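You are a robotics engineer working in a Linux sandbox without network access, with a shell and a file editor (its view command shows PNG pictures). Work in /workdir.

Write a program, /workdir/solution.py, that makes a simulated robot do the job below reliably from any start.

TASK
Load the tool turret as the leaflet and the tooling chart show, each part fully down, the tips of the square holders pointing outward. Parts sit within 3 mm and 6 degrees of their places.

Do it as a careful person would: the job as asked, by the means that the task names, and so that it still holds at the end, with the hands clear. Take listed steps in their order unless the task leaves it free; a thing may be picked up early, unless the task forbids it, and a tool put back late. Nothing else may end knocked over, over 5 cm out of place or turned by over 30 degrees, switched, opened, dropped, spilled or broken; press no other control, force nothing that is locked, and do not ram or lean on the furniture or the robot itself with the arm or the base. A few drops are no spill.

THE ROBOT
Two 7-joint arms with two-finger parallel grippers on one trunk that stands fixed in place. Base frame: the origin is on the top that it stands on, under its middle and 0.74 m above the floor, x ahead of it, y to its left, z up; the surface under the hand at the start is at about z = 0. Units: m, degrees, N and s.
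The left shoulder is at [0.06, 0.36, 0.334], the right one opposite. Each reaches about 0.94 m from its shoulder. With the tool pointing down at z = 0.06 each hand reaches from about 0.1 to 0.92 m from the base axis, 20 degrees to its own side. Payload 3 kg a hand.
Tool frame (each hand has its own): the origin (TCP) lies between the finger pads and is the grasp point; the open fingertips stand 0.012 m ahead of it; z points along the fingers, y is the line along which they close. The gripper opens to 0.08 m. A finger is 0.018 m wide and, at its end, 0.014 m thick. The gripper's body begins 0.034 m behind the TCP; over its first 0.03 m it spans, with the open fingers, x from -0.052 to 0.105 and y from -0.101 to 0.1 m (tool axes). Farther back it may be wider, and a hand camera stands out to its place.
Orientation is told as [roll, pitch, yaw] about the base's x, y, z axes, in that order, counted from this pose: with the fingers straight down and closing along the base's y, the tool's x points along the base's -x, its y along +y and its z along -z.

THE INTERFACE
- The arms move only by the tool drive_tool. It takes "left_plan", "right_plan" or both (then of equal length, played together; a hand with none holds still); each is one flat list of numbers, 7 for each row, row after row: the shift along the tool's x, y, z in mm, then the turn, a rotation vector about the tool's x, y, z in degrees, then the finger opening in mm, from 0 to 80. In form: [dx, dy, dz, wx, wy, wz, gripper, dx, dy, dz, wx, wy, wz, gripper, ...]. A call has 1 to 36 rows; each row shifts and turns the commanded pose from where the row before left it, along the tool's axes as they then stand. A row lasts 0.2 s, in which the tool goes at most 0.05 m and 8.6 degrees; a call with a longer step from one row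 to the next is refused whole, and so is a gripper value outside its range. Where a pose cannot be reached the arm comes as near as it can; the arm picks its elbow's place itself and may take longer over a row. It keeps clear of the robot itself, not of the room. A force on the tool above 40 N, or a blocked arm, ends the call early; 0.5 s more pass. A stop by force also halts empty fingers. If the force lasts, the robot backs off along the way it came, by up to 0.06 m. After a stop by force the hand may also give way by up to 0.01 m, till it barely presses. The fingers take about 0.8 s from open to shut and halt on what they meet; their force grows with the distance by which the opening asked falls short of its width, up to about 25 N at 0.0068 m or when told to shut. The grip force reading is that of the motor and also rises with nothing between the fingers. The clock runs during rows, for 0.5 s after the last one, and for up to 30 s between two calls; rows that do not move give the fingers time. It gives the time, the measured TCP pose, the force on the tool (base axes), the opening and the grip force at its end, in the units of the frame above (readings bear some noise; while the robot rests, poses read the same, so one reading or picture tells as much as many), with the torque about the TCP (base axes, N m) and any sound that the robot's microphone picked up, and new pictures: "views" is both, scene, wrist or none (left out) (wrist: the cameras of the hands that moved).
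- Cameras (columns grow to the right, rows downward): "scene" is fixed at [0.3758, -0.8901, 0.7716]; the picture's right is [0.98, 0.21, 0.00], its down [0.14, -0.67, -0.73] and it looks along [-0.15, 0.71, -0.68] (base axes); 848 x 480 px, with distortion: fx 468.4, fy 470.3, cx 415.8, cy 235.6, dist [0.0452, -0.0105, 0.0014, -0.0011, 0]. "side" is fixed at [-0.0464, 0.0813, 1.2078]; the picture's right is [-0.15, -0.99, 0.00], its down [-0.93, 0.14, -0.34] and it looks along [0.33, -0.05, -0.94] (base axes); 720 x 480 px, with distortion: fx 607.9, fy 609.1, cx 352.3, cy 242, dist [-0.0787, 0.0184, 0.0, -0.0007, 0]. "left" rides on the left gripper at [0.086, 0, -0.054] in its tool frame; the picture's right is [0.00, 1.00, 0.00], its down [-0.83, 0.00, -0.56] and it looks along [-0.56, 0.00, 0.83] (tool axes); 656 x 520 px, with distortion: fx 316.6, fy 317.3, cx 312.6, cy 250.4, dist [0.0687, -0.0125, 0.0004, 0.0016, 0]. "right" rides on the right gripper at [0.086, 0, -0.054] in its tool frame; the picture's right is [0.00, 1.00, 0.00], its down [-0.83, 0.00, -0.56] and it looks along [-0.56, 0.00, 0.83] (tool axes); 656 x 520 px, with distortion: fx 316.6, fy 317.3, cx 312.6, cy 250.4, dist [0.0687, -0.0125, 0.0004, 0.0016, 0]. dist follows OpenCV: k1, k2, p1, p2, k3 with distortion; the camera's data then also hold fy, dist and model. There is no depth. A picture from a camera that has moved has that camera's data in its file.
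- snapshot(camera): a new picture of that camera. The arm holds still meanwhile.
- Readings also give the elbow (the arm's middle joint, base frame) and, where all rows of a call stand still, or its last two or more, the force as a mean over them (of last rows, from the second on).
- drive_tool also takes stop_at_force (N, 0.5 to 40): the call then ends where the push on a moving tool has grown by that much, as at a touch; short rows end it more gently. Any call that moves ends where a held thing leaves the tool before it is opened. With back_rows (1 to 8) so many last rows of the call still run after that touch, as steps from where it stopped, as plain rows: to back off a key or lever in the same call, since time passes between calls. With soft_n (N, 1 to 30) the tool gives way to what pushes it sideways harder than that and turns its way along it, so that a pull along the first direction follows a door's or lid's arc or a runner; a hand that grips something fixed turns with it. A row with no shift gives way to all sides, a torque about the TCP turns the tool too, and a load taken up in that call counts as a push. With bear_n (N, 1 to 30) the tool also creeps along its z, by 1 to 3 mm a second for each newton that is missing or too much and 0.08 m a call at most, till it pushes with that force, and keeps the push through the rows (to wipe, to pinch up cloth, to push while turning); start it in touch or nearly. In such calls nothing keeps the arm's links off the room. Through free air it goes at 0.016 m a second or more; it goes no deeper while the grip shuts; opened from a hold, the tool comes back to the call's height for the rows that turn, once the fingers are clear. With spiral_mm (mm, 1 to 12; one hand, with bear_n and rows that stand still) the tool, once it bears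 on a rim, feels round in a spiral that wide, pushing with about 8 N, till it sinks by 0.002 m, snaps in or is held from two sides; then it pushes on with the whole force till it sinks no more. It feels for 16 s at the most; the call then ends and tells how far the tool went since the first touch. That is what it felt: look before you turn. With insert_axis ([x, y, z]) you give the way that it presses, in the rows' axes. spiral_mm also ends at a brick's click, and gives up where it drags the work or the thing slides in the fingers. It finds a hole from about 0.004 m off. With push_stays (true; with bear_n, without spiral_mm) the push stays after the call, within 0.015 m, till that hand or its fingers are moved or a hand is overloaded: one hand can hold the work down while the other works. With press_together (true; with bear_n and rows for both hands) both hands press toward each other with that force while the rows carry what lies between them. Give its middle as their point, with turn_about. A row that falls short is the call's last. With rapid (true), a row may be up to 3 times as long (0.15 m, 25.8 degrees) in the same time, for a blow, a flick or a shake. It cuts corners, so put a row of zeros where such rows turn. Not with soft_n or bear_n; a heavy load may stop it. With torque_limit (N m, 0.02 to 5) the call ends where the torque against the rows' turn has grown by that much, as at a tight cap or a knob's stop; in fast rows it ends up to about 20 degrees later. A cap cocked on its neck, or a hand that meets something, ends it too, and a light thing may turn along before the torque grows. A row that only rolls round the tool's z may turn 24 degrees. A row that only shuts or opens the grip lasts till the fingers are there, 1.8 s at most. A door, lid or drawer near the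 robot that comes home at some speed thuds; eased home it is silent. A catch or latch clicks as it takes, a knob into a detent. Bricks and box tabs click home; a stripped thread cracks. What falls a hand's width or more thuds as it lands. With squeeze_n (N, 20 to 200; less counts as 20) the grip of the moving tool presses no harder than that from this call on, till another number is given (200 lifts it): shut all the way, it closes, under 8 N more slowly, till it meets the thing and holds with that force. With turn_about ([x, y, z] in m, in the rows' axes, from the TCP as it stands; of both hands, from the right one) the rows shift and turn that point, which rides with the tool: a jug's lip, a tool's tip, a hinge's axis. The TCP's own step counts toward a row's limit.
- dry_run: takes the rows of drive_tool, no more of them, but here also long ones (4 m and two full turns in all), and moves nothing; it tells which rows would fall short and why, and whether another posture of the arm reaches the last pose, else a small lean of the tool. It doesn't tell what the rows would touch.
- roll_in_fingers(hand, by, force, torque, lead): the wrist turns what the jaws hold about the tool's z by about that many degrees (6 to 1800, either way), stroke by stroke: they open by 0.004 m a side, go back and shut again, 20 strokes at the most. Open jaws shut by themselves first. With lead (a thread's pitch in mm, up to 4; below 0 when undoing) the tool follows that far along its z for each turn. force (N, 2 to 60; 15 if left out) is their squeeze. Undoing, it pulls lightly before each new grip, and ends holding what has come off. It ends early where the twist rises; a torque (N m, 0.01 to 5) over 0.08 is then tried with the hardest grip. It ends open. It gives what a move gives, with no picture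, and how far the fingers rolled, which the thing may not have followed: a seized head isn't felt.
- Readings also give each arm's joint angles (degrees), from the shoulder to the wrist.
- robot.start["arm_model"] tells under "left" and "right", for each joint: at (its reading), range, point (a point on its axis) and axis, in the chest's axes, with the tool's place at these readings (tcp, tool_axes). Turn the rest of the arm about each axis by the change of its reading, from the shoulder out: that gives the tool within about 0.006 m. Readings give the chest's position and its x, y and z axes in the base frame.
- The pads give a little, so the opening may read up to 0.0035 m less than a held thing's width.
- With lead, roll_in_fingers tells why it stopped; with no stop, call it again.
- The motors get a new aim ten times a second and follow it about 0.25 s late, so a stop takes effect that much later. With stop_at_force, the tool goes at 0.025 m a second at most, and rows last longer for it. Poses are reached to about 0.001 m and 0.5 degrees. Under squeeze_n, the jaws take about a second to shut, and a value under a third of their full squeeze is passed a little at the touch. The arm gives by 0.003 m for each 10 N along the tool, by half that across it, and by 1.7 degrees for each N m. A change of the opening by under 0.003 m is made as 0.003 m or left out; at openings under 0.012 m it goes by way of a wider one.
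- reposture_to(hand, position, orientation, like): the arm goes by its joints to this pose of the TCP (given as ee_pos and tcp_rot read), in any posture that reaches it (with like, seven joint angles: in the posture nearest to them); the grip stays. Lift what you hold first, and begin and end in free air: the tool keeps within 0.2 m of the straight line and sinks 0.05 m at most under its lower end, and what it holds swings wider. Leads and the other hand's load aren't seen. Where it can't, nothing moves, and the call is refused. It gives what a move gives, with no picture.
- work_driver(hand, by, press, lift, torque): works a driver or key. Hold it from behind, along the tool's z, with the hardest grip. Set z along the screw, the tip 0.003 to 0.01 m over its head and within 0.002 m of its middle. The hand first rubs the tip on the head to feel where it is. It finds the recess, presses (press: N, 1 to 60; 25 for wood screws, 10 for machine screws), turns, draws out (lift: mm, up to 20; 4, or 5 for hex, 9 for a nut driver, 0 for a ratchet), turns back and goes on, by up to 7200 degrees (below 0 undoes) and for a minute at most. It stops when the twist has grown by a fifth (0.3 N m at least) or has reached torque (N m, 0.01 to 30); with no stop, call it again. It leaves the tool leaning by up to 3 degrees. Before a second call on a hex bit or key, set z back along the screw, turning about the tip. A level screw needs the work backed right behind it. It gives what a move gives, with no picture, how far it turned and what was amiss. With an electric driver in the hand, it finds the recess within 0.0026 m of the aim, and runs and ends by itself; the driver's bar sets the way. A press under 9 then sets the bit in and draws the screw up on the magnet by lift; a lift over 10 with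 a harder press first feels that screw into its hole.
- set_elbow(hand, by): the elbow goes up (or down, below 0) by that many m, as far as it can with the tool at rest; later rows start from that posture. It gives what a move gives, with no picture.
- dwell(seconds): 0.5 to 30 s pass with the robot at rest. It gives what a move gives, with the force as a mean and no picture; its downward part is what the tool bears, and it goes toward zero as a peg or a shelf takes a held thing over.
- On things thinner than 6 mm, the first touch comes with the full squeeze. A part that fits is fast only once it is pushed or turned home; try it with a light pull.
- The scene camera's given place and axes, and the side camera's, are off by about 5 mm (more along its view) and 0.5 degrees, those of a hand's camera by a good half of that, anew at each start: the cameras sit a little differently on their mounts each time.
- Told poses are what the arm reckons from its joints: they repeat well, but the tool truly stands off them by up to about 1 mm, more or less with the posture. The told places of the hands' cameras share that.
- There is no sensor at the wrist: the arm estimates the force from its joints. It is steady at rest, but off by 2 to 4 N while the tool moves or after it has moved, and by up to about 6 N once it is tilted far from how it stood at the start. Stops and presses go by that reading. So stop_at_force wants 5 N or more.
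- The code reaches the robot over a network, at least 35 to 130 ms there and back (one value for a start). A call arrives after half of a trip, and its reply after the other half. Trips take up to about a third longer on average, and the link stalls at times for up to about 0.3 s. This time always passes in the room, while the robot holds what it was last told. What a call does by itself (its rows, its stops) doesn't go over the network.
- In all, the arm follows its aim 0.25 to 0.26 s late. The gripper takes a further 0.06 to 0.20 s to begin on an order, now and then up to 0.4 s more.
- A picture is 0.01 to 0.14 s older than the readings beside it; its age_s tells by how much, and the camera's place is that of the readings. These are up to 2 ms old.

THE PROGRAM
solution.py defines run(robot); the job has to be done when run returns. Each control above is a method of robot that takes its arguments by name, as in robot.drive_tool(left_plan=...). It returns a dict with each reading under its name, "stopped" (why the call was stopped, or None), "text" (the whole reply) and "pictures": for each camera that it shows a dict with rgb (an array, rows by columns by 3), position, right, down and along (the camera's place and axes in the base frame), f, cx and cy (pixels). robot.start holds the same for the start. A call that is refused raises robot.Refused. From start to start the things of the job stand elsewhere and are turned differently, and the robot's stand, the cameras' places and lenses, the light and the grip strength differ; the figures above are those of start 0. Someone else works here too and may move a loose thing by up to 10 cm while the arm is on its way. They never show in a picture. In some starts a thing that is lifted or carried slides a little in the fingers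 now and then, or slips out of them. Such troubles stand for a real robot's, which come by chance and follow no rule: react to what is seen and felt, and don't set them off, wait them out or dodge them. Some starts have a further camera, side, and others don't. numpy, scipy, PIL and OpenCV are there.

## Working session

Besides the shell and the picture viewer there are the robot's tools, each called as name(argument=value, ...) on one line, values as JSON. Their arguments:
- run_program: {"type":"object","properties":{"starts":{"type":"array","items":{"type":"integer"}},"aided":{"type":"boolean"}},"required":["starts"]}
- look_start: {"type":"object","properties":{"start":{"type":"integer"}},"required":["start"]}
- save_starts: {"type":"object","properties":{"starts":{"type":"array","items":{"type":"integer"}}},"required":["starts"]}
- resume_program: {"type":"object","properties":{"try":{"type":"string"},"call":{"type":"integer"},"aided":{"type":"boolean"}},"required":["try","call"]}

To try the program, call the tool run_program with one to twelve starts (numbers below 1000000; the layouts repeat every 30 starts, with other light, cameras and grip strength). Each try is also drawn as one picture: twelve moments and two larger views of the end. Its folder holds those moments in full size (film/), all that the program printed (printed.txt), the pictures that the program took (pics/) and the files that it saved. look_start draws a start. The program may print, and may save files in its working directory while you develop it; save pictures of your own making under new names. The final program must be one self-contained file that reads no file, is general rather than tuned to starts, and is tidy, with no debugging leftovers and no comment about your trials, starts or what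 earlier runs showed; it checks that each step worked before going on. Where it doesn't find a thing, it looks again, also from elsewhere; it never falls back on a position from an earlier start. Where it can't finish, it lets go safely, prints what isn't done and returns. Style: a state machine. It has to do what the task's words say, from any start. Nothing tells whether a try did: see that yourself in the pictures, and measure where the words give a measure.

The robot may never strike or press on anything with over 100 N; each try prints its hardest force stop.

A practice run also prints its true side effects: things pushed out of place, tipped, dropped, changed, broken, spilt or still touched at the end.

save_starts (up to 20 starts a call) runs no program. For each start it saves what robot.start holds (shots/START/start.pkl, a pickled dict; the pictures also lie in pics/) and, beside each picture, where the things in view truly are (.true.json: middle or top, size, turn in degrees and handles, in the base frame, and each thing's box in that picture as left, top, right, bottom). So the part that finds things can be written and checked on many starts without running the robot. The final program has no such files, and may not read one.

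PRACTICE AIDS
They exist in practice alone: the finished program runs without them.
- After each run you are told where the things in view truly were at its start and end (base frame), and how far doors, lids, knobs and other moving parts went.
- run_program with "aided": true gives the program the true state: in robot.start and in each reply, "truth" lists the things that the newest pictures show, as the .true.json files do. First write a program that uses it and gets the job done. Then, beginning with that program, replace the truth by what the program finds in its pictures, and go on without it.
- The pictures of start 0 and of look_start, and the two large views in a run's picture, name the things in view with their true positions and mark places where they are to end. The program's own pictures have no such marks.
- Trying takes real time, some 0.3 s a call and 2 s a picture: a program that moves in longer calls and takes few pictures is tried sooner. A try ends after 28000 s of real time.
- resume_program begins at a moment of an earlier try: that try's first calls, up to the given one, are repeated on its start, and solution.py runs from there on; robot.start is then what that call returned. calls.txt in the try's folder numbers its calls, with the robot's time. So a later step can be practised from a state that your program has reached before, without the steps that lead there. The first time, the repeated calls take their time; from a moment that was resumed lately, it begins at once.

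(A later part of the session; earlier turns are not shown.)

```bash
cd /workdir; cat src/p3_arm.py src/p4_vision.py
```

```text
# ---------------------------------------------------------------------------------- the robot

DOWN = np.diag([-1.0, 1.0, -1.0])                         # the tool's axes at roll = pitch = yaw = 0
CAMERA = frame((0.086, 0, -0.054), turn(1, rad(-34.2)) @ turn(2, np.pi / 2))
WIDEST = 0.08
PAD = 0.003                                               # the pads' middle lies so far ahead of the TCP
HAND_BODY = [Solid(oblong(-0.023, 0.023, -0.104, 0.104, 0.006), -0.125, -0.034),
             box(-0.053, -0.02, -0.019, 0.019, -0.08, -0.043),
             profile_xz([(0.098, -0.046), (0.072, -0.064), (0.086, -0.083), (0.112, -0.066)], 0.014),
             profile_xz([(0.03, -0.087), (0.03, -0.098), (0.08, -0.077), (0.076, -0.066)], 0.006),
             Solid(0.046, -0.16, -0.105), box(-0.03, 0.03, -0.1, 0.1, -0.152, -0.108)]
BODY_POINTS = np.vstack([solid.surface(spacing) for solid, spacing
                         in zip(HAND_BODY, (0.011, 0.01, 0.01, 0.012, 0.018, 0.025))])
HAND_BALLS = np.array([(0, y, z) for y in (-0.075, -0.025, 0.025, 0.075) for z in (-0.06, -0.115)]
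                      + [(0.09, 0, -0.064), (0.05, 0, -0.08), (-0.03, 0, -0.06), (0, -0.04, -0.01), (0, 0.04, -0.01)])
HAND_RADII = np.array([0.038] * 8 + [0.025, 0.025, 0.032, 0.03, 0.03])

# Balls that fill the right arm's links: the joint, from, to, radius. The left arm is its mirror image.
LINKS = [(0, (0, 0, -0.19), (0, 0, -0.12), 0.058), (0, (0, -0.02, -0.09), (0, -0.07, 0), 0.06),
         (1, (0, 0.07, 0), (0, 0.02, 0.09), 0.06), (1, (0, 0, 0.12), (0, 0, 0.23), 0.06),
         (2, (0, 0, 0.24), (0.0825, 0.052, 0.316), 0.061), (3, (0, -0.052, 0), (-0.0825, 0, 0.09), 0.061),
         (4, (0, 0, -0.28), (0, 0, -0.215), 0.058), (4, (0, 0.04, -0.18), (0, 0.085, -0.09), 0.04),
         (4, (0, 0.08, -0.03), (0, 0.06, 0), 0.052), (5, (0, 0, 0), (-0.088, 0, 0), 0.05),
         (5, (-0.088, 0, -0.045), (-0.088, 0, 0.06), 0.047)]
BALL_JOINT = np.repeat([link[0] for link in LINKS], 3)
BALL_PLACE = np.vstack([np.linspace(link[1], link[2], 3) for link in LINKS])
BALL_RADII = np.r_[np.repeat([link[3] for link in LINKS], 3), HAND_RADII]
TRUNK, FOREARM, MOVING_LINKS = slice(0, 12), slice(21, None), slice(6, len(BALL_JOINT))
UPPER_ARM, LOWER_ARM, WRIST = np.array([0.0825, 0, 0.316]), np.array([-0.0825, 0, 0.384]), np.array([-0.088, 0, 0.207])


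def fingers(opening):
    """The solids of both fingers in the tool frame."""
    solids = []
    for side in (turn(2, np.pi / 2), turn(2, -np.pi / 2)):
        pose = frame(side @ (X * opening / 2), side @ turn(0, np.pi / 2))
        solids += [Solid([(0, -0.006), (0.0145, -0.006), (0.0145, 0.012), (0, 0.012)], -0.009, 0.009, pose=pose),
                   Solid([(0.006, -0.034), (0.027, -0.034), (0.027, -0.027), (0.0145, -0.006), (0.004, -0.006)],
                         -0.0105, 0.0105, pose=pose)]
    return solids


@functools.cache
def finger_points(opening):
    return np.vstack([solid.surface(0.005) for solid in fingers(opening)])


def tool_axes(pitch, yaw):
    return turn(2, yaw) @ turn(1, pitch) @ DOWN


def looking(target, distance, yaw, dip):
    """The tool pose whose camera looks at the target, toward yaw and so far below the horizon."""
    axes = tool_axes(dip - rad(55.8), yaw) @ CAMERA[:3, :3]
    return frame(target - distance * axes[:, 2], axes) @ inverse(CAMERA)


class Arm:
    """Kinematics and state of one arm."""

    def __init__(self, name, start):
        model = start["arm_model"][name]
        self.name = name
        self.side = 1 if name == "left" else -1
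        self.shoulder = np.add(start["chest position"], model["point"][0])
        self.low, self.high = rad(model["range"]).T
        self.signs = np.array([-self.side, 1] * 3 + [-self.side])
        self.mirror = np.array([1, -self.side, 1])
        self.mount = np.eye(4)                            # correction of the camera's told pose
        self.white = None                                 # how the camera shows a grey as light as the bench
        self.asked = WIDEST                               # the opening last asked for
        self.load = None                                  # the part in the fingers, in the tool frame
        self.barred = []                                  # postures to which no way was found
        self.read(start)

    def read(self, reply):
        def value(key):
            return np.array(reply[f"{self.name}_{key}"], float)
        self.pose = frame(value("ee_pos"), Rotation.from_euler("xyz", value("tcp_rot"), True).as_matrix() @ DOWN)
        self.joints, self.force, self.opening = rad(value("joint angles")), value("force"), float(value("width"))

    def chain(self, joints):
        """Origins and axes of the seven links; the last is the tool."""
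        angles = np.moveaxis(joints * self.signs, -1, 0)
        axes = list(itertools.accumulate((turn(2 - i % 2, a) for i, a in enumerate(angles)), np.matmul))
        elbow = self.shoulder + axes[2] @ UPPER_ARM
        wrist = elbow + axes[3] @ LOWER_ARM
        shoulder = np.broadcast_to(self.shoulder, elbow.shape)
        return np.stack([shoulder] * 3 + [elbow, wrist, wrist, wrist + axes[5] @ WRIST], -2), np.stack(axes, -3)

    def tool(self, joints):
        origins, axes = self.chain(joints)
        return frame(origins[..., 6, :], axes[..., 6, :, :])

    def balls(self, joints):
        origins, axes = self.chain(joints)
        links = origins[..., BALL_JOINT, :] + np.einsum("...kij,kj->...ki", axes[..., BALL_JOINT, :, :],
                                                       BALL_PLACE * self.mirror)
        return np.concatenate([links, apply(frame(origins[..., 6, :], axes[..., 6, :, :]), HAND_BALLS)], -2)

    def slack(self, joints):
        """How far each joint is from its nearer end."""
        return np.minimum(joints - self.low, self.high - joints)

    def postures(self, pose, count=110):
        """Joint angles that reach the pose, for a sweep of the last joint."""
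        q7 = np.linspace(self.low[6], self.high[6], count) * self.signs[6]
        hand = pose[:3, :3] @ turn(2, -q7)
        span = pose[:3, 3] - hand @ WRIST - self.shoulder
        bend = (norm(span) ** 2 - UPPER_ARM @ UPPER_ARM - LOWER_ARM @ LOWER_ARM) / (2 * norm(UPPER_ARM) * norm(LOWER_ARM))
        q4 = np.arccos(np.clip(bend, -1, 1)) + angle_between(UPPER_ARM, LOWER_ARM)
        in_forearm = turn(1, -q4) @ UPPER_ARM + LOWER_ARM
        in_hand = np.einsum("nji,nj->ni", hand, span)
        sine = -in_hand[:, 1] / in_forearm[:, 0]
        valid = (abs(bend) < 1) & (abs(sine) < 1)
        first = np.arcsin(np.clip(sine, -1, 1))
        found = []
        for q5 in (first, np.copysign(np.pi, first) - first):
            q6 = np.arctan2(in_forearm[:, 0] * np.cos(q5), in_forearm[:, 2]) - np.arctan2(in_hand[:, 0], in_hand[:, 2])
            q6 = (q6 + np.pi / 2) % (2 * np.pi) - np.pi / 2
            upper = hand @ turn(1, -q6) @ turn(2, -q5) @ turn(1, -q4)
            for way in (1, -1):
                joints = self.signs * np.c_[np.arctan2(way * upper[:, 1, 2], way * upper[:, 0, 2]),
                                            way * np.arccos(np.clip(upper[:, 2, 2], -1, 1)),
                                            np.arctan2(way * upper[:, 2, 1], -way * upper[:, 2, 0]), q4, q5, q6, q7]
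                found.append(joints[valid & (self.slack(joints).min(1) > rad(1))])
        return np.vstack(found)

    def follow(self, joints, poses):
        """The joint angles along a way of the tool, from each of the given postures, with least motion."""
        path = []
        for pose in poses:
            for _ in range(2):
                origins, axes = self.chain(joints)
                lines = np.stack([axes[..., i, :, 2 - i % 2] for i in range(7)], -2) * self.signs[:, None]
                jacobian = np.concatenate([np.cross(lines, origins[..., 6:, :] - origins), lines], -1)
                error = np.concatenate([pose[..., :3, 3] - origins[..., 6, :],
                                        rotvec(pose[..., :3, :3] @ np.swapaxes(axes[..., 6, :, :], -1, -2))], -1)
                square = np.swapaxes(jacobian, -1, -2) @ jacobian + 1e-6 * np.eye(6)
                joints = joints + (jacobian @ np.linalg.solve(square, error[..., None]))[..., 0]
            path.append(joints)
        return np.stack(path, -2)

    def own_gap(self, balls):
        """The gap between the forearm and hand and the arm's own shoulder."""
        gaps = norm(balls[..., FOREARM, None, :] - balls[..., None, TRUNK, :])
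        return (gaps - BALL_RADII[FOREARM, None] - BALL_RADII[TRUNK]).min((-1, -2))



# ------------------------------------------------------------------------------------ vision

# Ranges of lightness, warmth and greenness: logarithms, against a grey as light as the bench.
COLOURS = {"any": ((-9, 9), (-9, 9), (-9, 9)),
           "bench": ((-1.3, 0.6), (-0.52, -0.21), (-0.1, 0.1)),
           "black": ((-9, -0.25), (-0.21, 0.35), (-0.15, 0.15)),
           "dark": ((-9, -1.0), (-0.36, 0.35), (-0.2, 0.2)),
           "sheen": ((-1.2, 0.05), (-0.15, 0.1), (-0.08, 0.06)),
           "grey": ((-0.6, 0.6), (-0.21, 0.06), (-0.08, 0.06)),
           "metal": ((-1.3, 2), (-0.21, 0.11), (-0.08, 0.06)),
           "steel": ((-0.8, 2), (-0.27, 0.14), (-0.08, 0.06)),
           "cream": ((-0.9, 1.1), (0.12, 0.36), (0.02, 0.13)),
           "paper": ((0.15, 1.2), (0.0, 0.15), (-0.04, 0.04)),
           "red": ((-9, 2), (0.35, 9), (-9, -0.18)),
           "gold": ((-1.7, 2), (0.42, 9), (0.04, 9)),
           "brown": ((-9, 0.0), (0.08, 9), (-0.05, 9)),
           "blue": ((-2, 2), (-9, -0.62), (-0.15, 0.25))}
SHADES = np.array([(1 / 3, 1 / 3, 1 / 3), (1, 0, -1), (-0.5, 1, -0.5)], np.float32)
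BENCH_TINT = np.exp([-0.178, 0, 0.178])

# The ways in which a pose may change, as shifts and turns of a telling size.
ON_THE_LEVEL = np.diag([1, 1, 0, 0, 0, 20.0])[[0, 1, 5]]
ANY_WAY = np.diag([1, 1, 1, 30, 30, 30.0])


@functools.cache
def flag(colours):
    """The bits that stand for the colours named."""
    return np.uint16(sum(1 << list(COLOURS).index(name) for name in colours.split()))


def moved(pose, pivot, six):
    """The pose after a turn about its point `pivot` and a shift, both along the base's axes."""
    change = twist(six)
    place = (pose[..., :3, :3] @ pivot + pose[..., :3, 3])
    return frame(place) @ change @ frame(-place) @ pose


def paint(solids, cameras, rays):
    """Depth and colour flag of the nearest solid along the rays of the cameras."""
    depth, flags = np.float32(np.inf), np.uint16(0)
    for solid in solids:
        entry = solid.entry(cameras, rays)
        depth, flags = np.minimum(depth, entry), np.where(entry < depth, flag(solid.colour), flags)
    return depth, flags


class View:
    """An undistorted picture of a hand camera, without what the arms hide of things as far off as `reach`."""

    def __init__(self, arm, other, picture, reach):
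        self.arm, self.tool = arm, arm.pose
        axes = np.column_stack([picture[key] for key in ("right", "down", "along")])
        self.told = frame(picture["position"], Rotation.from_matrix(axes).as_matrix())
        self.focal = np.array([picture["f"], picture.get("fy", picture["f"])])
        self.centre = np.array([picture["cx"], picture["cy"]])
        lens = np.vstack([np.c_[np.diag(self.focal), self.centre], Z])
        rgb = np.asarray(picture["rgb"], np.uint8)
        self.size = np.array(rgb.shape[1::-1])
        source = cv2.initUndistortRectifyMap(lens, np.array(picture.get("dist", [0] * 5), float), None, lens,
                                             rgb.shape[1::-1], cv2.CV_32FC2)[0]
        self.rgb = cv2.remap(rgb, source, None, cv2.INTER_CUBIC)
        hidden = ((source < 2) | (source > self.size - 3)).any(2).astype(np.uint8)
        hidden[[0, -1]] = hidden[:, [0, -1]] = 1
        self.fingers = Kind("fingers", fingers(arm.opening))
        for solid in self.fingers.solids * (not arm.load) + [box(-0.024, 0.024, -0.1, 0.1, -0.036, -0.0345)]:
            corners = cv2.convexHull(self.project(apply(arm.pose, solid.vertices)).astype(np.int32))
            cv2.fillConvexPoly(hidden, corners, 1)
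        balls = np.vstack([arm.balls(arm.joints)[:21], other.balls(other.joints)])
        for ball, radius in zip(balls, np.r_[BALL_RADII[:21], BALL_RADII]):
            rim = ball + radius * SPHERE
            if 0.03 < self.depth(rim).min() < reach:
                cv2.fillConvexPoly(hidden, cv2.convexHull(self.project(rim).astype(np.int32)), 1)
        self.open = cv2.dilate(hidden, np.ones((7, 7))) == 0
        self.flags = self.shades = None

    @property
    def pose(self):
        return self.told @ self.arm.mount

    def develop(self):
        """Sorts the pixels into colours, by the camera's white balance."""
        image = cv2.GaussianBlur(self.rgb.astype(np.float32), (0, 0), 0.7) / self.arm.white.astype(np.float32)
        shades = np.log(cv2.GaussianBlur(image, (0, 0), 0.7) + 0.04) @ SHADES.T
        self.flags = np.zeros(self.open.shape, np.uint16)
        for name, ranges in COLOURS.items():
            low, high = np.array(ranges, float).T
            self.flags[self.open & (cv2.inRange(shades, low, high) > 0)] |= flag(name)
        self.shades = image @ (SHADES.T * np.float32([1, 1.5, 1.5]))

    def depth(self, points):
        return (points - self.pose[:3, 3]) @ self.pose[:3, 2]

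    def project(self, points):
        pose = self.pose
        local = (points - pose[:3, 3]) @ pose[:3, :3]
        return local[..., :2] / np.maximum(local[..., 2:], 0.005) * self.focal + self.centre

    def rays(self, pixels):
        return np.vstack([((pixels - self.centre) / self.focal).T, np.ones(len(pixels))]).astype(np.float32)

    def flags_at(self, pixels):
        """Colour flags; 0 where the picture shows nothing."""
        u, v = np.moveaxis(np.clip(pixels + 0.5, 0, self.size - 1).astype(int), -1, 0)
        return self.flags[v, u]

    def across(self, things, pixels):
        """The things that may show at these pixels, each with the camera's pose in its frame."""
        for thing in things + [Thing(self.fingers, self.tool)]:
            corners = apply(thing.pose, thing.kind.vertices)
            depths, outline = self.depth(corners), self.project(corners)
            if depths.max() > 0 and (depths.min() < 0.01 or ((outline.max(0) > pixels.min(0) - 5)
                                                             & (outline.min(0) < pixels.max(0) + 5)).all()):
                yield thing, inverse(thing.pose) @ self.pose

    def expect(self, things, pixels):
        """Depth and colour flag that the things would give at these pixels."""
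        rays = self.rays(pixels)
        depth, flags = np.full(len(pixels), np.inf), np.full(len(pixels), flag("any"))
        for thing, camera in self.across(things, pixels):
            entry, colour = paint(thing.kind.solids + thing.kind.faces, camera, rays)
            colour = flag("any") if thing.kind in BOARDS else colour
            depth, flags = np.minimum(depth, entry), np.where(entry < depth, colour, flags)
        return depth, flags

    def shows(self, thing, things):
        """Whether a good share of the thing is seen, from near enough and steeply enough to place it."""
        sight = self.pose[:3, 3] - thing.middle
        if sight @ sight > 0.65 * sight[2]:
            return False
        corners = thing.kind.vertices
        points = apply(thing.pose, corners[corners[:, 2] > 0.4 * thing.kind.length])
        pixels, depths = self.project(points), self.depth(points)
        hiding = self.expect([other for other in things if other is not thing], pixels)[0]
        return ((self.flags_at(pixels) > 0) & (depths > 0.03) & (hiding > depths - 0.003)).mean() > 0.4

    def roughness(self, rod, low, high, things):
        """How far the rod's shading between two heights departs from a plain one's; nan where it is hidden."""
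        x, y, _ = apply(inverse(rod.pose), self.pose[None, :3, 3])[0]
        across, heights = np.mgrid[-0.7:0.7:9j, low:high:16j].reshape(2, -1)
        points = apply(rod.pose, turn(2, across + np.arctan2(y, x))[:, :, 0] * rod.kind.shank.radius + heights[:, None] * Z)
        pixels = self.project(points)
        seen = (self.flags_at(pixels) > 0) & (self.expect(things, pixels)[0] > self.depth(points) - 0.002)
        if seen.mean() < 0.9:
            return np.nan
        light = np.log(ndimage.map_coordinates(self.shades[..., 0], pixels[seen].T[::-1], order=1) + 0.05)
        plain = np.c_[across ** 0, across, across ** 2, heights, heights * across][seen]
        return abs(light - plain @ np.linalg.lstsq(plain, light, rcond=None)[0]).mean()

    def outline(self, thing, things):
        """Points (in the thing's frame) on its visible edges, their normals in the picture, their colours."""
        found = []
        for solid in thing.kind.solids + thing.kind.faces:
            corners = apply(thing.pose, solid.vertices)
            if self.depth(corners).min() < 0.02:
                continue
            pixels = self.project(corners)
            loop = cv2.convexHull(pixels.astype(np.float32), returnPoints=False)[:, 0]
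            loop = np.r_[loop, loop[0]]
            sides = np.diff(pixels[loop], axis=0)
            run = np.r_[0, np.cumsum(norm(sides))]
            at = np.arange(1.0, run[-1], max(3, run[-1] / 90))
            side = sides[np.searchsorted(run, at) - 1]
            found.append(np.column_stack([*(np.interp(at, run, values) for values in solid.vertices[loop].T),
                                          side[:, ::-1] * (1, -1) / norm(side)[:, None], at * 0 + flag(solid.colour)]))
        found = np.vstack(found + [np.zeros((0, 6))])
        found = found[self.flags_at(self.project(apply(thing.pose, found[:, :3]))) > 0]
        if len(found):
            points = apply(thing.pose, found[:, :3])
            pixels, limit = self.project(points), self.depth(points) - 0.001
            visible = np.ones(len(found), bool)
            for other, camera in self.across([thing] + [other for other in things if other is not thing], pixels):
                for solid in other.kind.solids:
                    visible &= solid.entry(camera, self.rays(pixels), -0.0005 if other is thing else 0.0005) > limit
            found = found[visible]
        return found[:, :3], found[:, 3:5], found[:, 5].astype(np.uint16)


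class Edges:
    """The edges that a view shows near the outline of a thing."""

    def __init__(self, view, thing, things, reach):
        self.view = view
        self.points, self.normals, colours = view.outline(thing, things)
        reach = max(2.0, reach * view.focal[0] / max(view.depth(thing.middle), 0.05))
        offsets = np.arange(-int(2 * reach) - 3, int(2 * reach) + 4) / 2
        pixels = view.project(apply(thing.pose, self.points))
        lines = pixels[:, None] + offsets[:, None] * self.normals[:, None]
        along = (self.normals[:, ::-1] * (1, -1))[:, None]
        shades = sum(ndimage.map_coordinates(view.shades, np.broadcast_arrays(
            *np.moveaxis(lines + k * along, -1, 0)[::-1, ..., None], np.arange(3)), order=1, mode="nearest")
            for k in (-1, 0, 1)) / 3
        slopes = norm(shades[:, 2:] - shades[:, :-2])
        before, slope, after = slopes[:, :-2], slopes[:, 1:-1], slopes[:, 2:]
        inside, outside = (view.flags_at(lines[:, 2:-2] + k * self.normals[:, None]) for k in (-2, 2))
        strength = slope / (shades[:, 2:-2, 0] + 0.15)
        likeness = ((slope >= before) & (slope > after) & (inside > 0) & (outside > 0) & (strength > 0.035)
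                    ) * np.where(inside & colours[:, None], 1, 0.3)
        merit = likeness * np.where(outside & colours[:, None], 0.5, 1) * np.sqrt(strength) * np.exp(-(offsets[2:-2] / reach) ** 2)
        best = np.arange(len(pixels)), merit.argmax(1)
        peak = (after - before)[best] / np.maximum(2 * (2 * slope - before - after)[best], 1e-6)
        self.found = pixels + (offsets[2:-2][best[1]] + np.clip(peak, -0.5, 0.5) / 2)[:, None] * self.normals
        self.weights = (merit[best] > 0) * np.minimum(strength[best] / 0.12, 1)
        self.likeness, self.slack = likeness[best], reach / 4

    def errors(self, pose):
        """How many pixels the edges lie outside the outline of the thing at that pose."""
        return ((self.found - self.view.project(apply(pose, self.points))) * self.normals).sum(1)

    def met(self, pose):
        """How well, from 0 to 1, each point of that outline lies on an edge."""
        return self.weights * self.likeness * np.exp(-(self.errors(pose) / self.slack) ** 2 / 8)


def adjust(edges, poses, count):
    """Parameters, of about unit size, for which poses(parameters) make the outlines meet the edges."""
    def errors(parameters):
        return np.concatenate([edge.errors(pose) for edge, pose in zip(edges, poses(parameters))])
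    weights = np.concatenate([edge.weights for edge in edges])
    slack = np.concatenate([edge.weights * 0 + edge.slack for edge in edges])
    parameters = np.zeros(count)
    start = errors(parameters)
    slopes = np.column_stack([errors(step) - start for step in np.eye(count) * 0.01]) / 0.01
    for _ in range(8):
        weighted = slopes.T * weights / (1 + ((start + slopes @ parameters) / slack) ** 2)
        parameters = -np.linalg.solve(weighted @ slopes + 2 * np.eye(count), weighted @ start)
    return parameters


def fit(thing, views, things, ways, reach=0.004):
    """Moves the thing in the given ways onto its edges; tells what share of its outline is on one."""
    for reach in np.geomspace(reach, 0.001, 4 + int(reach / 0.008))[:-1].tolist() + [0.001] * 2:
        edges = [Edges(view, thing, things, reach) for view in views]
        def posed(parameters):
            return moved(thing.pose, thing.kind.middle, 0.004 * parameters @ ways)
        thing.pose = posed(adjust(edges, lambda parameters: itertools.repeat(posed(parameters)), len(ways)))
    met = np.concatenate([edge.met(thing.pose) for edge in edges])
    return met.sum() / (len(met) + 5)


class Patch:
    """The colours that a view shows around a place, and how far known things account for them."""

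    def __init__(self, view, place, radius, grain, things):
        rim = np.clip(view.project(place + 1.1 * radius * SPHERE), 0, view.size)
        stride = grain * view.focal[0] / view.depth(place)
        pixels = np.stack(np.meshgrid(*map(np.arange, rim.min(0), rim.max(0), (stride, stride))), -1).reshape(-1, 2)
        rays, local = view.rays(pixels).T, apply(inverse(view.pose), place[None])
        pixels = pixels[(norm(np.cross(rays, local)) < radius * norm(rays)) & (view.flags_at(pixels) > 0)]
        self.camera, self.rays, self.flags = view.pose, view.rays(pixels), view.flags_at(pixels)
        self.depth, expected = view.expect(things, pixels) if len(pixels) else (np.zeros(0), self.flags)
        self.explained = np.float32((self.flags & expected > 0) * np.where(expected == flag("any"), 0.7, 1))

    def tally(self, solids, poses):
        """For each pose: how many samples it covers, matches in colour, and takes from known things."""
        depth, flags = paint(solids, inverse(poses) @ self.camera, self.rays)
        covered = depth < self.depth
        return np.array([covered.sum(-1), (covered & (flags & self.flags > 0)).sum(-1),
                         covered @ self.explained])


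class Evidence:
    """Weighs poses of things near a place against the nearest views that show it."""

    def __init__(self, views, place, radius, grain, things, count):
        around = place + min(radius / 2, 0.15) * SPHERE
        shown = {view: (view.flags_at(view.project(around)) > 0).mean() for view in views if view.depth(place) > 0.04}
        self.views = sorted((view for view in shown if shown[view] > 0.3),
                            key=lambda view: norm(view.pose[:3, 3] - place) / shown[view])[:count]
        self.patches = [Patch(view, place, radius, grain, things) for view in self.views]
        self.grain = grain

    def weigh(self, solids, poses):
        """The area that poses would newly explain, the share of it in their own area, and their colour match."""
        covered, matched, taken = sum((patch.tally(solids, poses) for patch in self.patches), np.zeros((3, len(poses))))
        return ((matched - taken - 0.15 * (covered - matched)) * self.grain ** 2,
                (matched - taken) / (covered + 8), matched / (covered + 8))

    def climb(self, kind, poses, ways, step, chance):
        """The best pose that random steps of dwindling length lead to from the given ones."""
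        for keep in (6, 4, 3, 2, 2, 2, 1, 1, 1, 1):
            changes = chance.normal(0, step, (len(poses), 8 + 16 // len(poses), len(ways))) @ ways
            changes[:, 0] = 0
            tries = moved(poses[:, None], kind.key.middle, changes)
            gains = self.weigh(kind.solids + kind.faces[:2] * (kind in PARTS), tries.reshape(-1, 4, 4))[0].reshape(len(poses), -1)
            poses = tries[np.arange(len(poses)), gains.argmax(1)][np.argsort(-gains.max(1))[:keep]]
            step *= 0.76
        return poses[0]
```

```bash
cd /workdir; cat src/p5_scene.py
```

```text
# --------------------------------------------------------------------- what is on the bench

CELL = 0.005
GROUND = np.moveaxis(np.mgrid[-0.15:0.9:CELL, -1.0:1.0:CELL], 0, -1)


class Verdict(namedtuple("Verdict", "gain support match edges")):
    """The area that a thing newly explains; the shares of its area that it does, and that have its colours;
    and the share of its outline that lies on edges."""

    @property
    def certain(self):
        return self.match > 0.7 and self.edges > 0.5

    @property
    def convincing(self):
        return self.support > 0.25 and self.match > 0.6 and self.edges > 0.28

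    @property
    def plausible(self):
        return self.match > 0.25 and self.edges > 0.26


def share_out(finds, wanted):
    """The things that suit the wanted kinds best, one of each find: {kind: (worth, thing)}."""
    worths = np.reshape([[find.get(kind, [0])[0] for kind in wanted] for find in finds], (len(finds), len(wanted)))
    return [finds[row][wanted[column]][1] for row, column in zip(*linear_sum_assignment(worths, maximize=True))
            if worths[row, column] > 0]


class Scene:
    """The things that are known, and the search for them in the views."""

    def __init__(self, arms):
        self.arms = arms
        self.things = [Thing(MAST)] + [Thing(FOOT, frame(arm.shoulder * (1, 1, 0))) for arm in arms]
        self.bench = None
        self.chance = np.random.default_rng(0)

    def all(self, *kinds):
        return [thing for thing in self.things if thing.kind in kinds]

    def without(self, *things):
        return [thing for thing in self.things if thing not in things]

    def scenery(self, *ignored):
        return self.without(*ignored) + ([self.bench] if self.bench else [])

    def missing(self):
        return PARTS + FURNITURE - Counter(thing.kind for thing in self.things)

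    def balance(self, views):
        """Takes each camera's white balance from the commonest colour on the bench before the robot."""
        places = at_height(np.mgrid[0.05:0.55:0.01, -0.45:0.45:0.01].reshape(2, -1).T, 0)
        for arm in self.arms:
            samples = []
            for view in (view for view in views if view.arm is arm):
                u, v = np.clip(view.project(places), 0, view.size - 1).astype(int).T
                samples.append(cv2.blur(view.rgb, (5, 5))[v, u][view.open[v, u]])
            samples = np.vstack(samples) + 1.0
            warmth = np.log(samples[:, 0] / samples[:, 2])
            counts, bounds = np.histogram(warmth, 100)
            commonest = bounds[ndimage.gaussian_filter1d(counts * 1.0, 1).argmax():][:2].mean()
            arm.white = np.median(samples[abs(warmth - commonest) < 0.07], 0) / BENCH_TINT
        for view in views:
            view.develop()

    def votes(self, views, colour, heights, blur):
        """For cells at these heights: how much of what is seen there has the colour, with no known cause."""
        seen, agreed = np.zeros((2, len(heights), GROUND.size // 2), np.float32)
        for view in views:
            coarse = np.moveaxis(np.mgrid[0:view.size[0] + 4:4, 0:view.size[1] + 4:4], 0, -1)
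            depth, expected = (values.reshape(coarse.shape[:2]) for values in view.expect(self.scenery(), coarse.reshape(-1, 2)))
            for layer, height in enumerate(heights):
                places = at_height(GROUND.reshape(-1, 2), height)
                pixels = view.project(places)
                shown = np.flatnonzero(view.flags_at(pixels))
                flags, cells = view.flags_at(pixels[shown]), tuple((pixels[shown] / 4 + 0.5).astype(int).T)
                clear = depth[cells] > view.depth(places[shown])
                news = (flags & expected[cells] == 0) | (self.bench is None)
                seen[layer, shown] += clear & (news | (expected[cells] != flag("any")))
                agreed[layer, shown] += clear & news & (flags & flag(colour) > 0)
        seen, agreed = ndimage.gaussian_filter(np.reshape([seen, agreed], (2, -1, *GROUND.shape[:2])), blur / CELL, axes=(2, 3))
        return agreed / (seen + 0.5)

    def find_bench(self, views):
        top = ndimage.binary_opening(self.votes(views, "bench", [0], CELL)[0] > 0.35, iterations=4)
        labels = ndimage.label(top)[0]
        if not labels.any():
            raise Trouble("the bench is not to be seen")
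        (x0, y0), (x1, y1) = np.percentile(GROUND[labels == np.bincount(labels[top]).argmax()], (0, 100), 0)
        self.bench = Thing(Kind("bench", [box(x0 + 0.015, x1 - 0.015, y0 + 0.015, y1 - 0.015, -0.001, 0, "bench")]))
        self.things.append(Thing(Kind("back wall", [box(x1, x1 + 0.1, y0, y1, 0, 0.9)])))

    def level(self, place):
        """The height of the bench, or of the turret or stand on it, under the place."""
        above = frame((*place[:2], 0.2), DOWN)
        return max([0] + [0.2 - float(paint(thing.kind.solids, inverse(thing.pose) @ above, np.float32(Z[:, None]))[0][0])
                          for thing in self.all(TURRET, HOLDER_STAND, TOOL_STAND)])

    def socketed(self, pose):
        """Whether a part at that pose has its foot down in the turret, a stand or a part on them."""
        return pose[2, 2] > 0.99 and self.level(pose[:3, 3]) > 0

    def leads(self, kind, views):
        """The likeliest places for the key solid of a thing of that kind."""
        heights = [0.012, 0.028, 0.044, 0.06, 0.078] if kind in PARTS else [min(kind.length, DECK) - 0.002]
        blur = np.clip(kind.key.radius * 0.4, CELL * 0.6, 0.035)
        votes = self.votes(views, kind.key.colour.split()[0], heights, blur) * (self.bench.kind.key.sideways(GROUND) < 0)
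        best = votes.max(0)
        peaks = (best == ndimage.maximum_filter(best, int(3 * blur / CELL) + 3)) & (best > 0.18)
        places = np.c_[GROUND[peaks], np.array(heights)[votes.argmax(0)[peaks]]]
        return places[np.argsort(-best[peaks])[:12]]

    def evidence(self, kind, views, place, spread, ignored=(), fineness=1):
        grain = np.sqrt(kind.size * min(kind.key.radius, kind.size)) / 9 / fineness
        return Evidence(views, place, kind.size + spread, grain, self.scenery(*ignored), 5 if kind.size < 0.045 else 8)

    def match(self, thing, views):
        """The share of the thing's area in the views that has its colours; 1 if none shows it."""
        evidence = self.evidence(thing.kind, views, thing.middle, 0.003, [thing])
        return evidence.weigh(thing.kind.solids, thing.pose[None])[2][0] if evidence.views else 1

    def guesses(self, kind, views, place):
        """Things of that kind near the place, one for each way to rest that the colours speak for."""
        spread = max(0.012, kind.size * 0.4)
        evidence = self.evidence(kind, views, place, spread + norm(kind.key.middle - kind.middle))
        level = self.level(place) if kind in PARTS else 0
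        poses = []
        for axes in kind.rests:
            upright = abs(axes[2, 2]) > 0.99
            yaws = np.arange(1 if upright and kind.symmetric else 12) * np.pi / 6
            if kind in BOARDS:
                yaws = np.linspace(-0.5, 0.5, 12)
            ways = ON_THE_LEVEL * (1, 1, 1, 1, 1, 0.035 / kind.size)
            poses.append(evidence.climb(kind, kind.resting(place[:2], turn(2, yaws) @ axes, level),
                                        ways[:2] if len(yaws) == 1 else ways, spread / 1.5, self.chance))
        gains, supports, _ = evidence.weigh(kind.solids, np.array(poses))
        things = [Thing(kind, pose) for pose, gain, support in zip(poses, gains, supports)
                  if gain > 0.5 * gains.max() and support > 0.2]
        for thing in things:
            if thing.axis[2] > 0.99:
                self.choose_spin(thing, views, {TURRET: 8, SQUARE: 4}.get(kind, 1))
        return things

    def choose_spin(self, thing, views, count):
        """Picks the best of so many turns of the thing about its own axis."""
        if count > 1:
            poses = thing.pose @ spun(np.arange(count) * 2 * np.pi / count)
            evidence = self.evidence(thing.kind, views, thing.middle, 0.02, [thing], 3)
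            thing.pose = poses[evidence.weigh(thing.kind.solids + thing.kind.faces, poses)[0].argmax()]

    def find_tip(self, holder, views):
        """Turns a square holder by quarters if its tip plainly points another way; tells whether it did."""
        others = self.without(holder) + [Thing(BLOCK, holder.pose)]
        poses = holder.pose @ spun(np.arange(4) * np.pi / 2)
        scores = [sum((Edges(view, Thing(TIP, pose), others, 0.0015).met(pose) - 0.3).sum() for view in views) for pose in poses]
        best = np.argmax(np.add(scores, (5, 0, 0, 0)))
        holder.pose = poses[best]
        return best > 0

    def find_flutes(self, tool, views):
        """Turns a drill or reamer end for end if its flutes plainly show at the foot; tells whether it did."""
        others, top = self.without(tool), tool.kind.length
        inverted = np.nansum([view.roughness(tool, 0.004, 0.03, others) - view.roughness(tool, top - 0.03, top - 0.004, others)
                              for view in views]) > 0.04
        if inverted:
            tool.pose = tool.pose @ tool.kind.end_for_end
        return inverted

    def judge(self, thing, views, ways=ON_THE_LEVEL):
        """Fits the thing to its edges in the views, and tells how well they bear it out."""
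        views = self.evidence(thing.kind, views, thing.middle, 0.01, [thing]).views
        if not views:
            return Verdict(0, 0, 0, 0)
        edges = fit(thing, views, self.things, ways, 0.04 if thing.kind in BOARDS else 0.003 + 0.05 * thing.kind.size)
        orient = {SQUARE: self.find_tip, DRILL: self.find_flutes, REAMER: self.find_flutes}.get(thing.kind)
        if orient and edges > 0.22 and orient(thing, views):
            edges = fit(thing, views, self.things, ways, 0.002)
        evidence = self.evidence(thing.kind, views, thing.middle, 0.003, [thing], 1.5)
        return Verdict(*np.ravel(evidence.weigh(thing.kind.solids + thing.kind.faces, thing.pose[None])), edges)

    def overlaps(self, thing):
        points = apply(thing.pose, thing.kind.surface if thing.kind in PARTS else thing.kind.middle[None])
        return any((other.distance(points) < -0.004).mean() > 0.15 for other in self.without(thing))

    def search_furniture(self, views):
        for kinds in ([TURRET], BOARDS, [HOLDER_STAND], [TOOL_STAND]):
            self.search_at_rest(kinds, views)

    def search_parts(self, views):
        self.search_sockets(views, [DRILL, BORING_BAR, REAMER], TOOL_STAND)
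        for kinds in ([ROUND, SQUARE], [STOP], [STOPPER], [SLEEVE], [DRILL], [BORING_BAR, REAMER]):
            self.search_sockets(views, kinds, TURRET, ROUND, SLEEVE, HOLDER_STAND, TOOL_STAND)
            self.search_at_rest(kinds, views)

    def search_at_rest(self, kinds, views):
        """Follows the leads for missing things that look alike, and shares them out among the kinds."""
        wanted = [kind for kind in kinds for _ in range(self.missing()[kind])]
        kinds, known, finds = list(dict.fromkeys(wanted)), list(self.things), []
        for place in itertools.chain(*(self.leads(kind, views) for kind in kinds)):
            if len(finds) > len(wanted) + 1 or min(thing.distance(place[None])[0] for thing in self.things) < 0.003:
                continue
            near = self.evidence(kinds[0], views, place, 0.02).views
            find = {}
            for thing in itertools.chain(*(self.guesses(kind, near, place) for kind in kinds)):
                verdict = self.judge(thing, near)
                trace("lead", thing, verdict)
                worth = verdict.gain * verdict.edges ** 2 * (1.1 if thing.axis[2] > 0.99 else 1)
                if verdict.convincing and not self.overlaps(thing) and worth > find.get(thing.kind, [0])[0]:
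                    find[thing.kind] = worth, thing
            if find:
                finds.append(find)
                self.things.append(max(find.values(), key=lambda option: option[0])[1])
        self.things[:] = known
        for thing in share_out(finds, wanted):
            self.things.append(thing)
            self.settle(thing, views)

    def settle(self, thing, views):
        """Fits a thing at rest to its edges; a part is let lean where that fits clearly better."""
        level, rest = self.judge(thing, views), thing.pose
        evidence = self.evidence(thing.kind, views, thing.middle, 0.006, [thing], 1.5)
        if thing.kind not in PARTS or len(evidence.views) < 2:
            return level
        thing.pose = evidence.climb(thing.kind, rest[None], ANY_WAY * (1, 1, 1, 2, 2, 1), 0.002, self.chance)
        leaning = self.judge(thing, views, ANY_WAY)
        trace("settle", thing, level, leaning)
        points = apply(thing.pose, thing.kind.surface)
        sunk = -min([points[:, 2].min()] + [other.distance(points).min() for other in self.without(thing)])
        if angle_between(thing.axis, rest[:3, 2]) > rad(5) and leaning.edges > level.edges + 0.04 and sunk < 0.004:
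            return leaning
        thing.pose = rest
        return level

    def is_free(self, host, socket):
        mouth = apply(host.pose, np.array([(socket.x, socket.y, socket.top - 0.003)]))
        return all(thing.distance(mouth)[0] > 0 for thing in self.without(host))

    def carries(self, host):
        """Whether a part sits in one of the host's sockets."""
        return not all(self.is_free(host, socket) for socket in host.kind.sockets)

    def free_seats(self, kind, *hosts):
        """The poses of a part of that kind in the free sockets of upright things of the hosts' kinds."""
        return [host.seat(socket, kind) for host in self.all(*hosts) if host.axis[2] > 0.99
                for socket in host.kind.sockets if fits(kind, socket) and self.is_free(host, socket)]

    def search_sockets(self, views, kinds, *hosts):
        """Looks for missing parts of these kinds in the sockets of the hosts."""
        wanted = [kind for kind in kinds for _ in range(self.missing()[kind])]
        finds = defaultdict(dict)
        for kind in dict.fromkeys(wanted):
            for seat in self.free_seats(kind, *hosts):
                thing = Thing(kind, seat)
                if self.match(thing, views) < 0.45:
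                    continue
                self.choose_spin(thing, views, 1 if kind.symmetric else 24)
                verdict = self.judge(thing, views, 0.3 * ON_THE_LEVEL)
                trace("socket", thing, verdict)
                if verdict.match > 0.5 and verdict.edges > 0.3:
                    thing.pose = frame(seat[:3, 3], thing.pose[:3, :3])
                    finds[tuple(seat[:2, 3].round(2))][kind] = verdict.match * verdict.edges, thing
        self.things += share_out(list(finds.values()), wanted)

    def calibrate(self, views):
        """Finds how each hand camera sits on its mount, from what the views show of turret and stands."""
        marks = self.all(TURRET, HOLDER_STAND, TOOL_STAND)
        scale = np.r_[[0.004] * 3, [0.008] * 3]
        for reach in (0.006, 0.005, 0.003, 0.002, 0.001):
            pairs = [(view, thing) for view in views for thing in marks
                     if view.depth(thing.middle) > 0.05 and view.flags_at(view.project(thing.middle))]
            edges = [Edges(view, thing, self.things, reach) for view, thing in pairs]
            mounts = [arm.mount for arm in self.arms]

            def posed(parameters):
                for arm, mount, change in zip(self.arms, mounts, parameters[:12].reshape(2, 6)):
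                    arm.mount = mount @ twist(change * scale)
                return {thing: moved(thing.pose, thing.kind.middle, 0.004 * change @ ON_THE_LEVEL)
                        for thing, change in zip(marks, parameters[12:].reshape(-1, 3))}

            def poses(parameters):
                new = posed(parameters)
                return [new[thing] for _, thing in pairs]

            for thing, pose in posed(adjust(edges, poses, 12 + 3 * len(marks))).items():
                thing.pose = pose

    def prop_boards(self, views):
        for board in self.all(*BOARDS):
            self.judge(board, views)
            self.things.append(Thing(prop(board.kind), board.pose))

    def placed(self):
        """The parts that sit in their places, by job."""
        placed = {}
        for turret, job in itertools.product(self.all(TURRET), JOBS):
            seat = loaded(turret, placed)[job].pose
            placed.update((job, part) for part in self.all(job[0]) if sits(part, seat))
        return placed

    def confirm(self, thing, views):
        """The verdict on the thing if it is still there, else None; corrects its pose, or only its spin if it is seated."""
        before, middle, seated = thing.pose, thing.middle, thing in self.placed().values()
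        verdict = self.judge(thing, views)
        trace("confirm", thing, verdict, before)
        sights = middle - np.array([view.pose[:3, 3] for view in views])
        aside = (norm(np.cross(sights, thing.middle - middle)) / norm(sights)).max()
        there = verdict.plausible and not (seated and aside > 0.0035)
        if seated or not there:
            thing.pose = before @ spun(there * rotvec((inverse(before) @ thing.pose)[:3, :3])[2])
        return verdict if there else None

    def gone(self, view):
        """The loose things that are plainly not where the view should show them."""
        return [thing for thing in self.all(*PARTS, HOLDER_STAND, TOOL_STAND)
                if view.depth(thing.middle) < 0.35 and view.shows(thing, self.things)
                and self.match(thing, [view]) < 0.3 and not self.confirm(thing, [view])]

    def review(self, views):
        """Forgets the loose things that the views show to be gone, and searches for all that is missing.

        A part outside a socket that is borne out only poorly is searched for afresh, as it may have tipped over.
        """
        unsure = []
        for kind in [*PARTS][::-1] + [HOLDER_STAND, TOOL_STAND]:
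            for thing in self.all(kind):
                showing = [view for view in views if view.shows(thing, self.things)]
                if showing and not self.carries(thing):
                    verdict = self.confirm(thing, showing)
                    if verdict and kind in PARTS and not verdict.certain and not self.socketed(thing.pose):
                        unsure.append(thing)
                    if not verdict or thing in unsure:
                        self.things.remove(thing)
        self.search_furniture(views)
        self.search_parts(views)
        for thing in unsure:
            if self.missing()[thing.kind] and not self.overlaps(thing):
                self.things.append(thing)

    def upside_down(self, thing, view):
        """Whether the thing is a stopper whose flange lies toward the end that was taken for its foot."""
        if thing.kind is not STOPPER:
            return False
        pin, flange = Thing(PIN, thing.pose), Thing(FLANGE, thing.pose)
        ways = ANY_WAY[:3] if abs(thing.axis[2]) > 0.99 else ANY_WAY
        for reach in (0.002, 0.0015, 0.001, 0.0007, 0.0007):
            def poses(parameters):
                changes = 0.004 * parameters[1:] @ ways
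                return (moved(pin.pose, PIN.middle, changes),
                        moved(flange.pose, PIN.middle, changes) @ frame(0.004 * parameters[0] * Z))
            edges = [Edges(view, piece, self.without(thing) + [pin, flange], reach) for piece in (pin, flange)]
            pin.pose, flange.pose = poses(adjust(edges, poses, len(ways) + 1))
        offset = (inverse(pin.pose) @ flange.pose)[2, 3]
        trace("flange", thing, offset)
        return -0.0015 < offset < -0.0002

    def register(self, view, load):
        """Corrects the place of a view by the turret in it; tells by how much its told place was off."""
        turret = self.all(TURRET)[0]
        seen = Thing(TURRET, turret.pose)
        edges = fit(seen, [view], self.without(turret) + [load], ANY_WAY[:3], 0.003)
        error = seen.middle - turret.middle
        trace("register", error, edges)
        if edges < 0.2 or norm(error) > 0.004:
            return np.zeros(3)
        view.told, view.tool = shifted(view.told, -error), shifted(view.tool, -error)
        return error

    def measure(self, load, view):
        """Finds how the load lies in the fingers, between which it can slide and swing; tells how surely."""
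        kind, (x, y, z) = load.kind, view.tool[:3, :3].T
        held, pads = Thing(kind, view.tool @ load.pose), view.tool @ frame(PAD * Z)
        upward = np.cross(y, held.middle - view.pose[:3, 3])
        verdict = self.judge(held, [view], np.array([np.r_[y, 0 * y], np.r_[upward / norm(upward), 0 * y]]))
        trace("measure", held, verdict, view.tool @ load.pose)
        if verdict.edges < 0.6:
            ways = np.array([np.r_[x, 0 * x], np.r_[z, 0 * z], np.r_[0 * y, 30 * y]])
            evidence = self.evidence(kind, [view], held.middle, kind.size)
            swings = pads @ frame(axes=turn(1, rad(np.arange(-100, 101, 10)))) @ inverse(pads) @ held.pose
            poses = np.array([evidence.climb(kind, starts, 0.5 * ways, 0.008, self.chance) for starts in np.split(swings, 7)])
            gains = evidence.weigh(kind.solids, poses)[0]
            best = verdict.edges + 0.17
            for swung in (Thing(kind, pose) for pose in poses[gains > 0.75 * gains.max()]):
                other = self.judge(swung, [view], ways)
                trace("swung", swung, other)
                if other.edges > best and other.match > verdict.match - 0.05 and swung.distance(pads[None, :3, 3])[0] < 0.008:
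                    held, verdict, best = swung, other, other.edges
            trace("measure", held, verdict, view.tool @ load.pose)
        if verdict.plausible:
            load.pose = inverse(view.tool) @ held.pose
        return verdict
```

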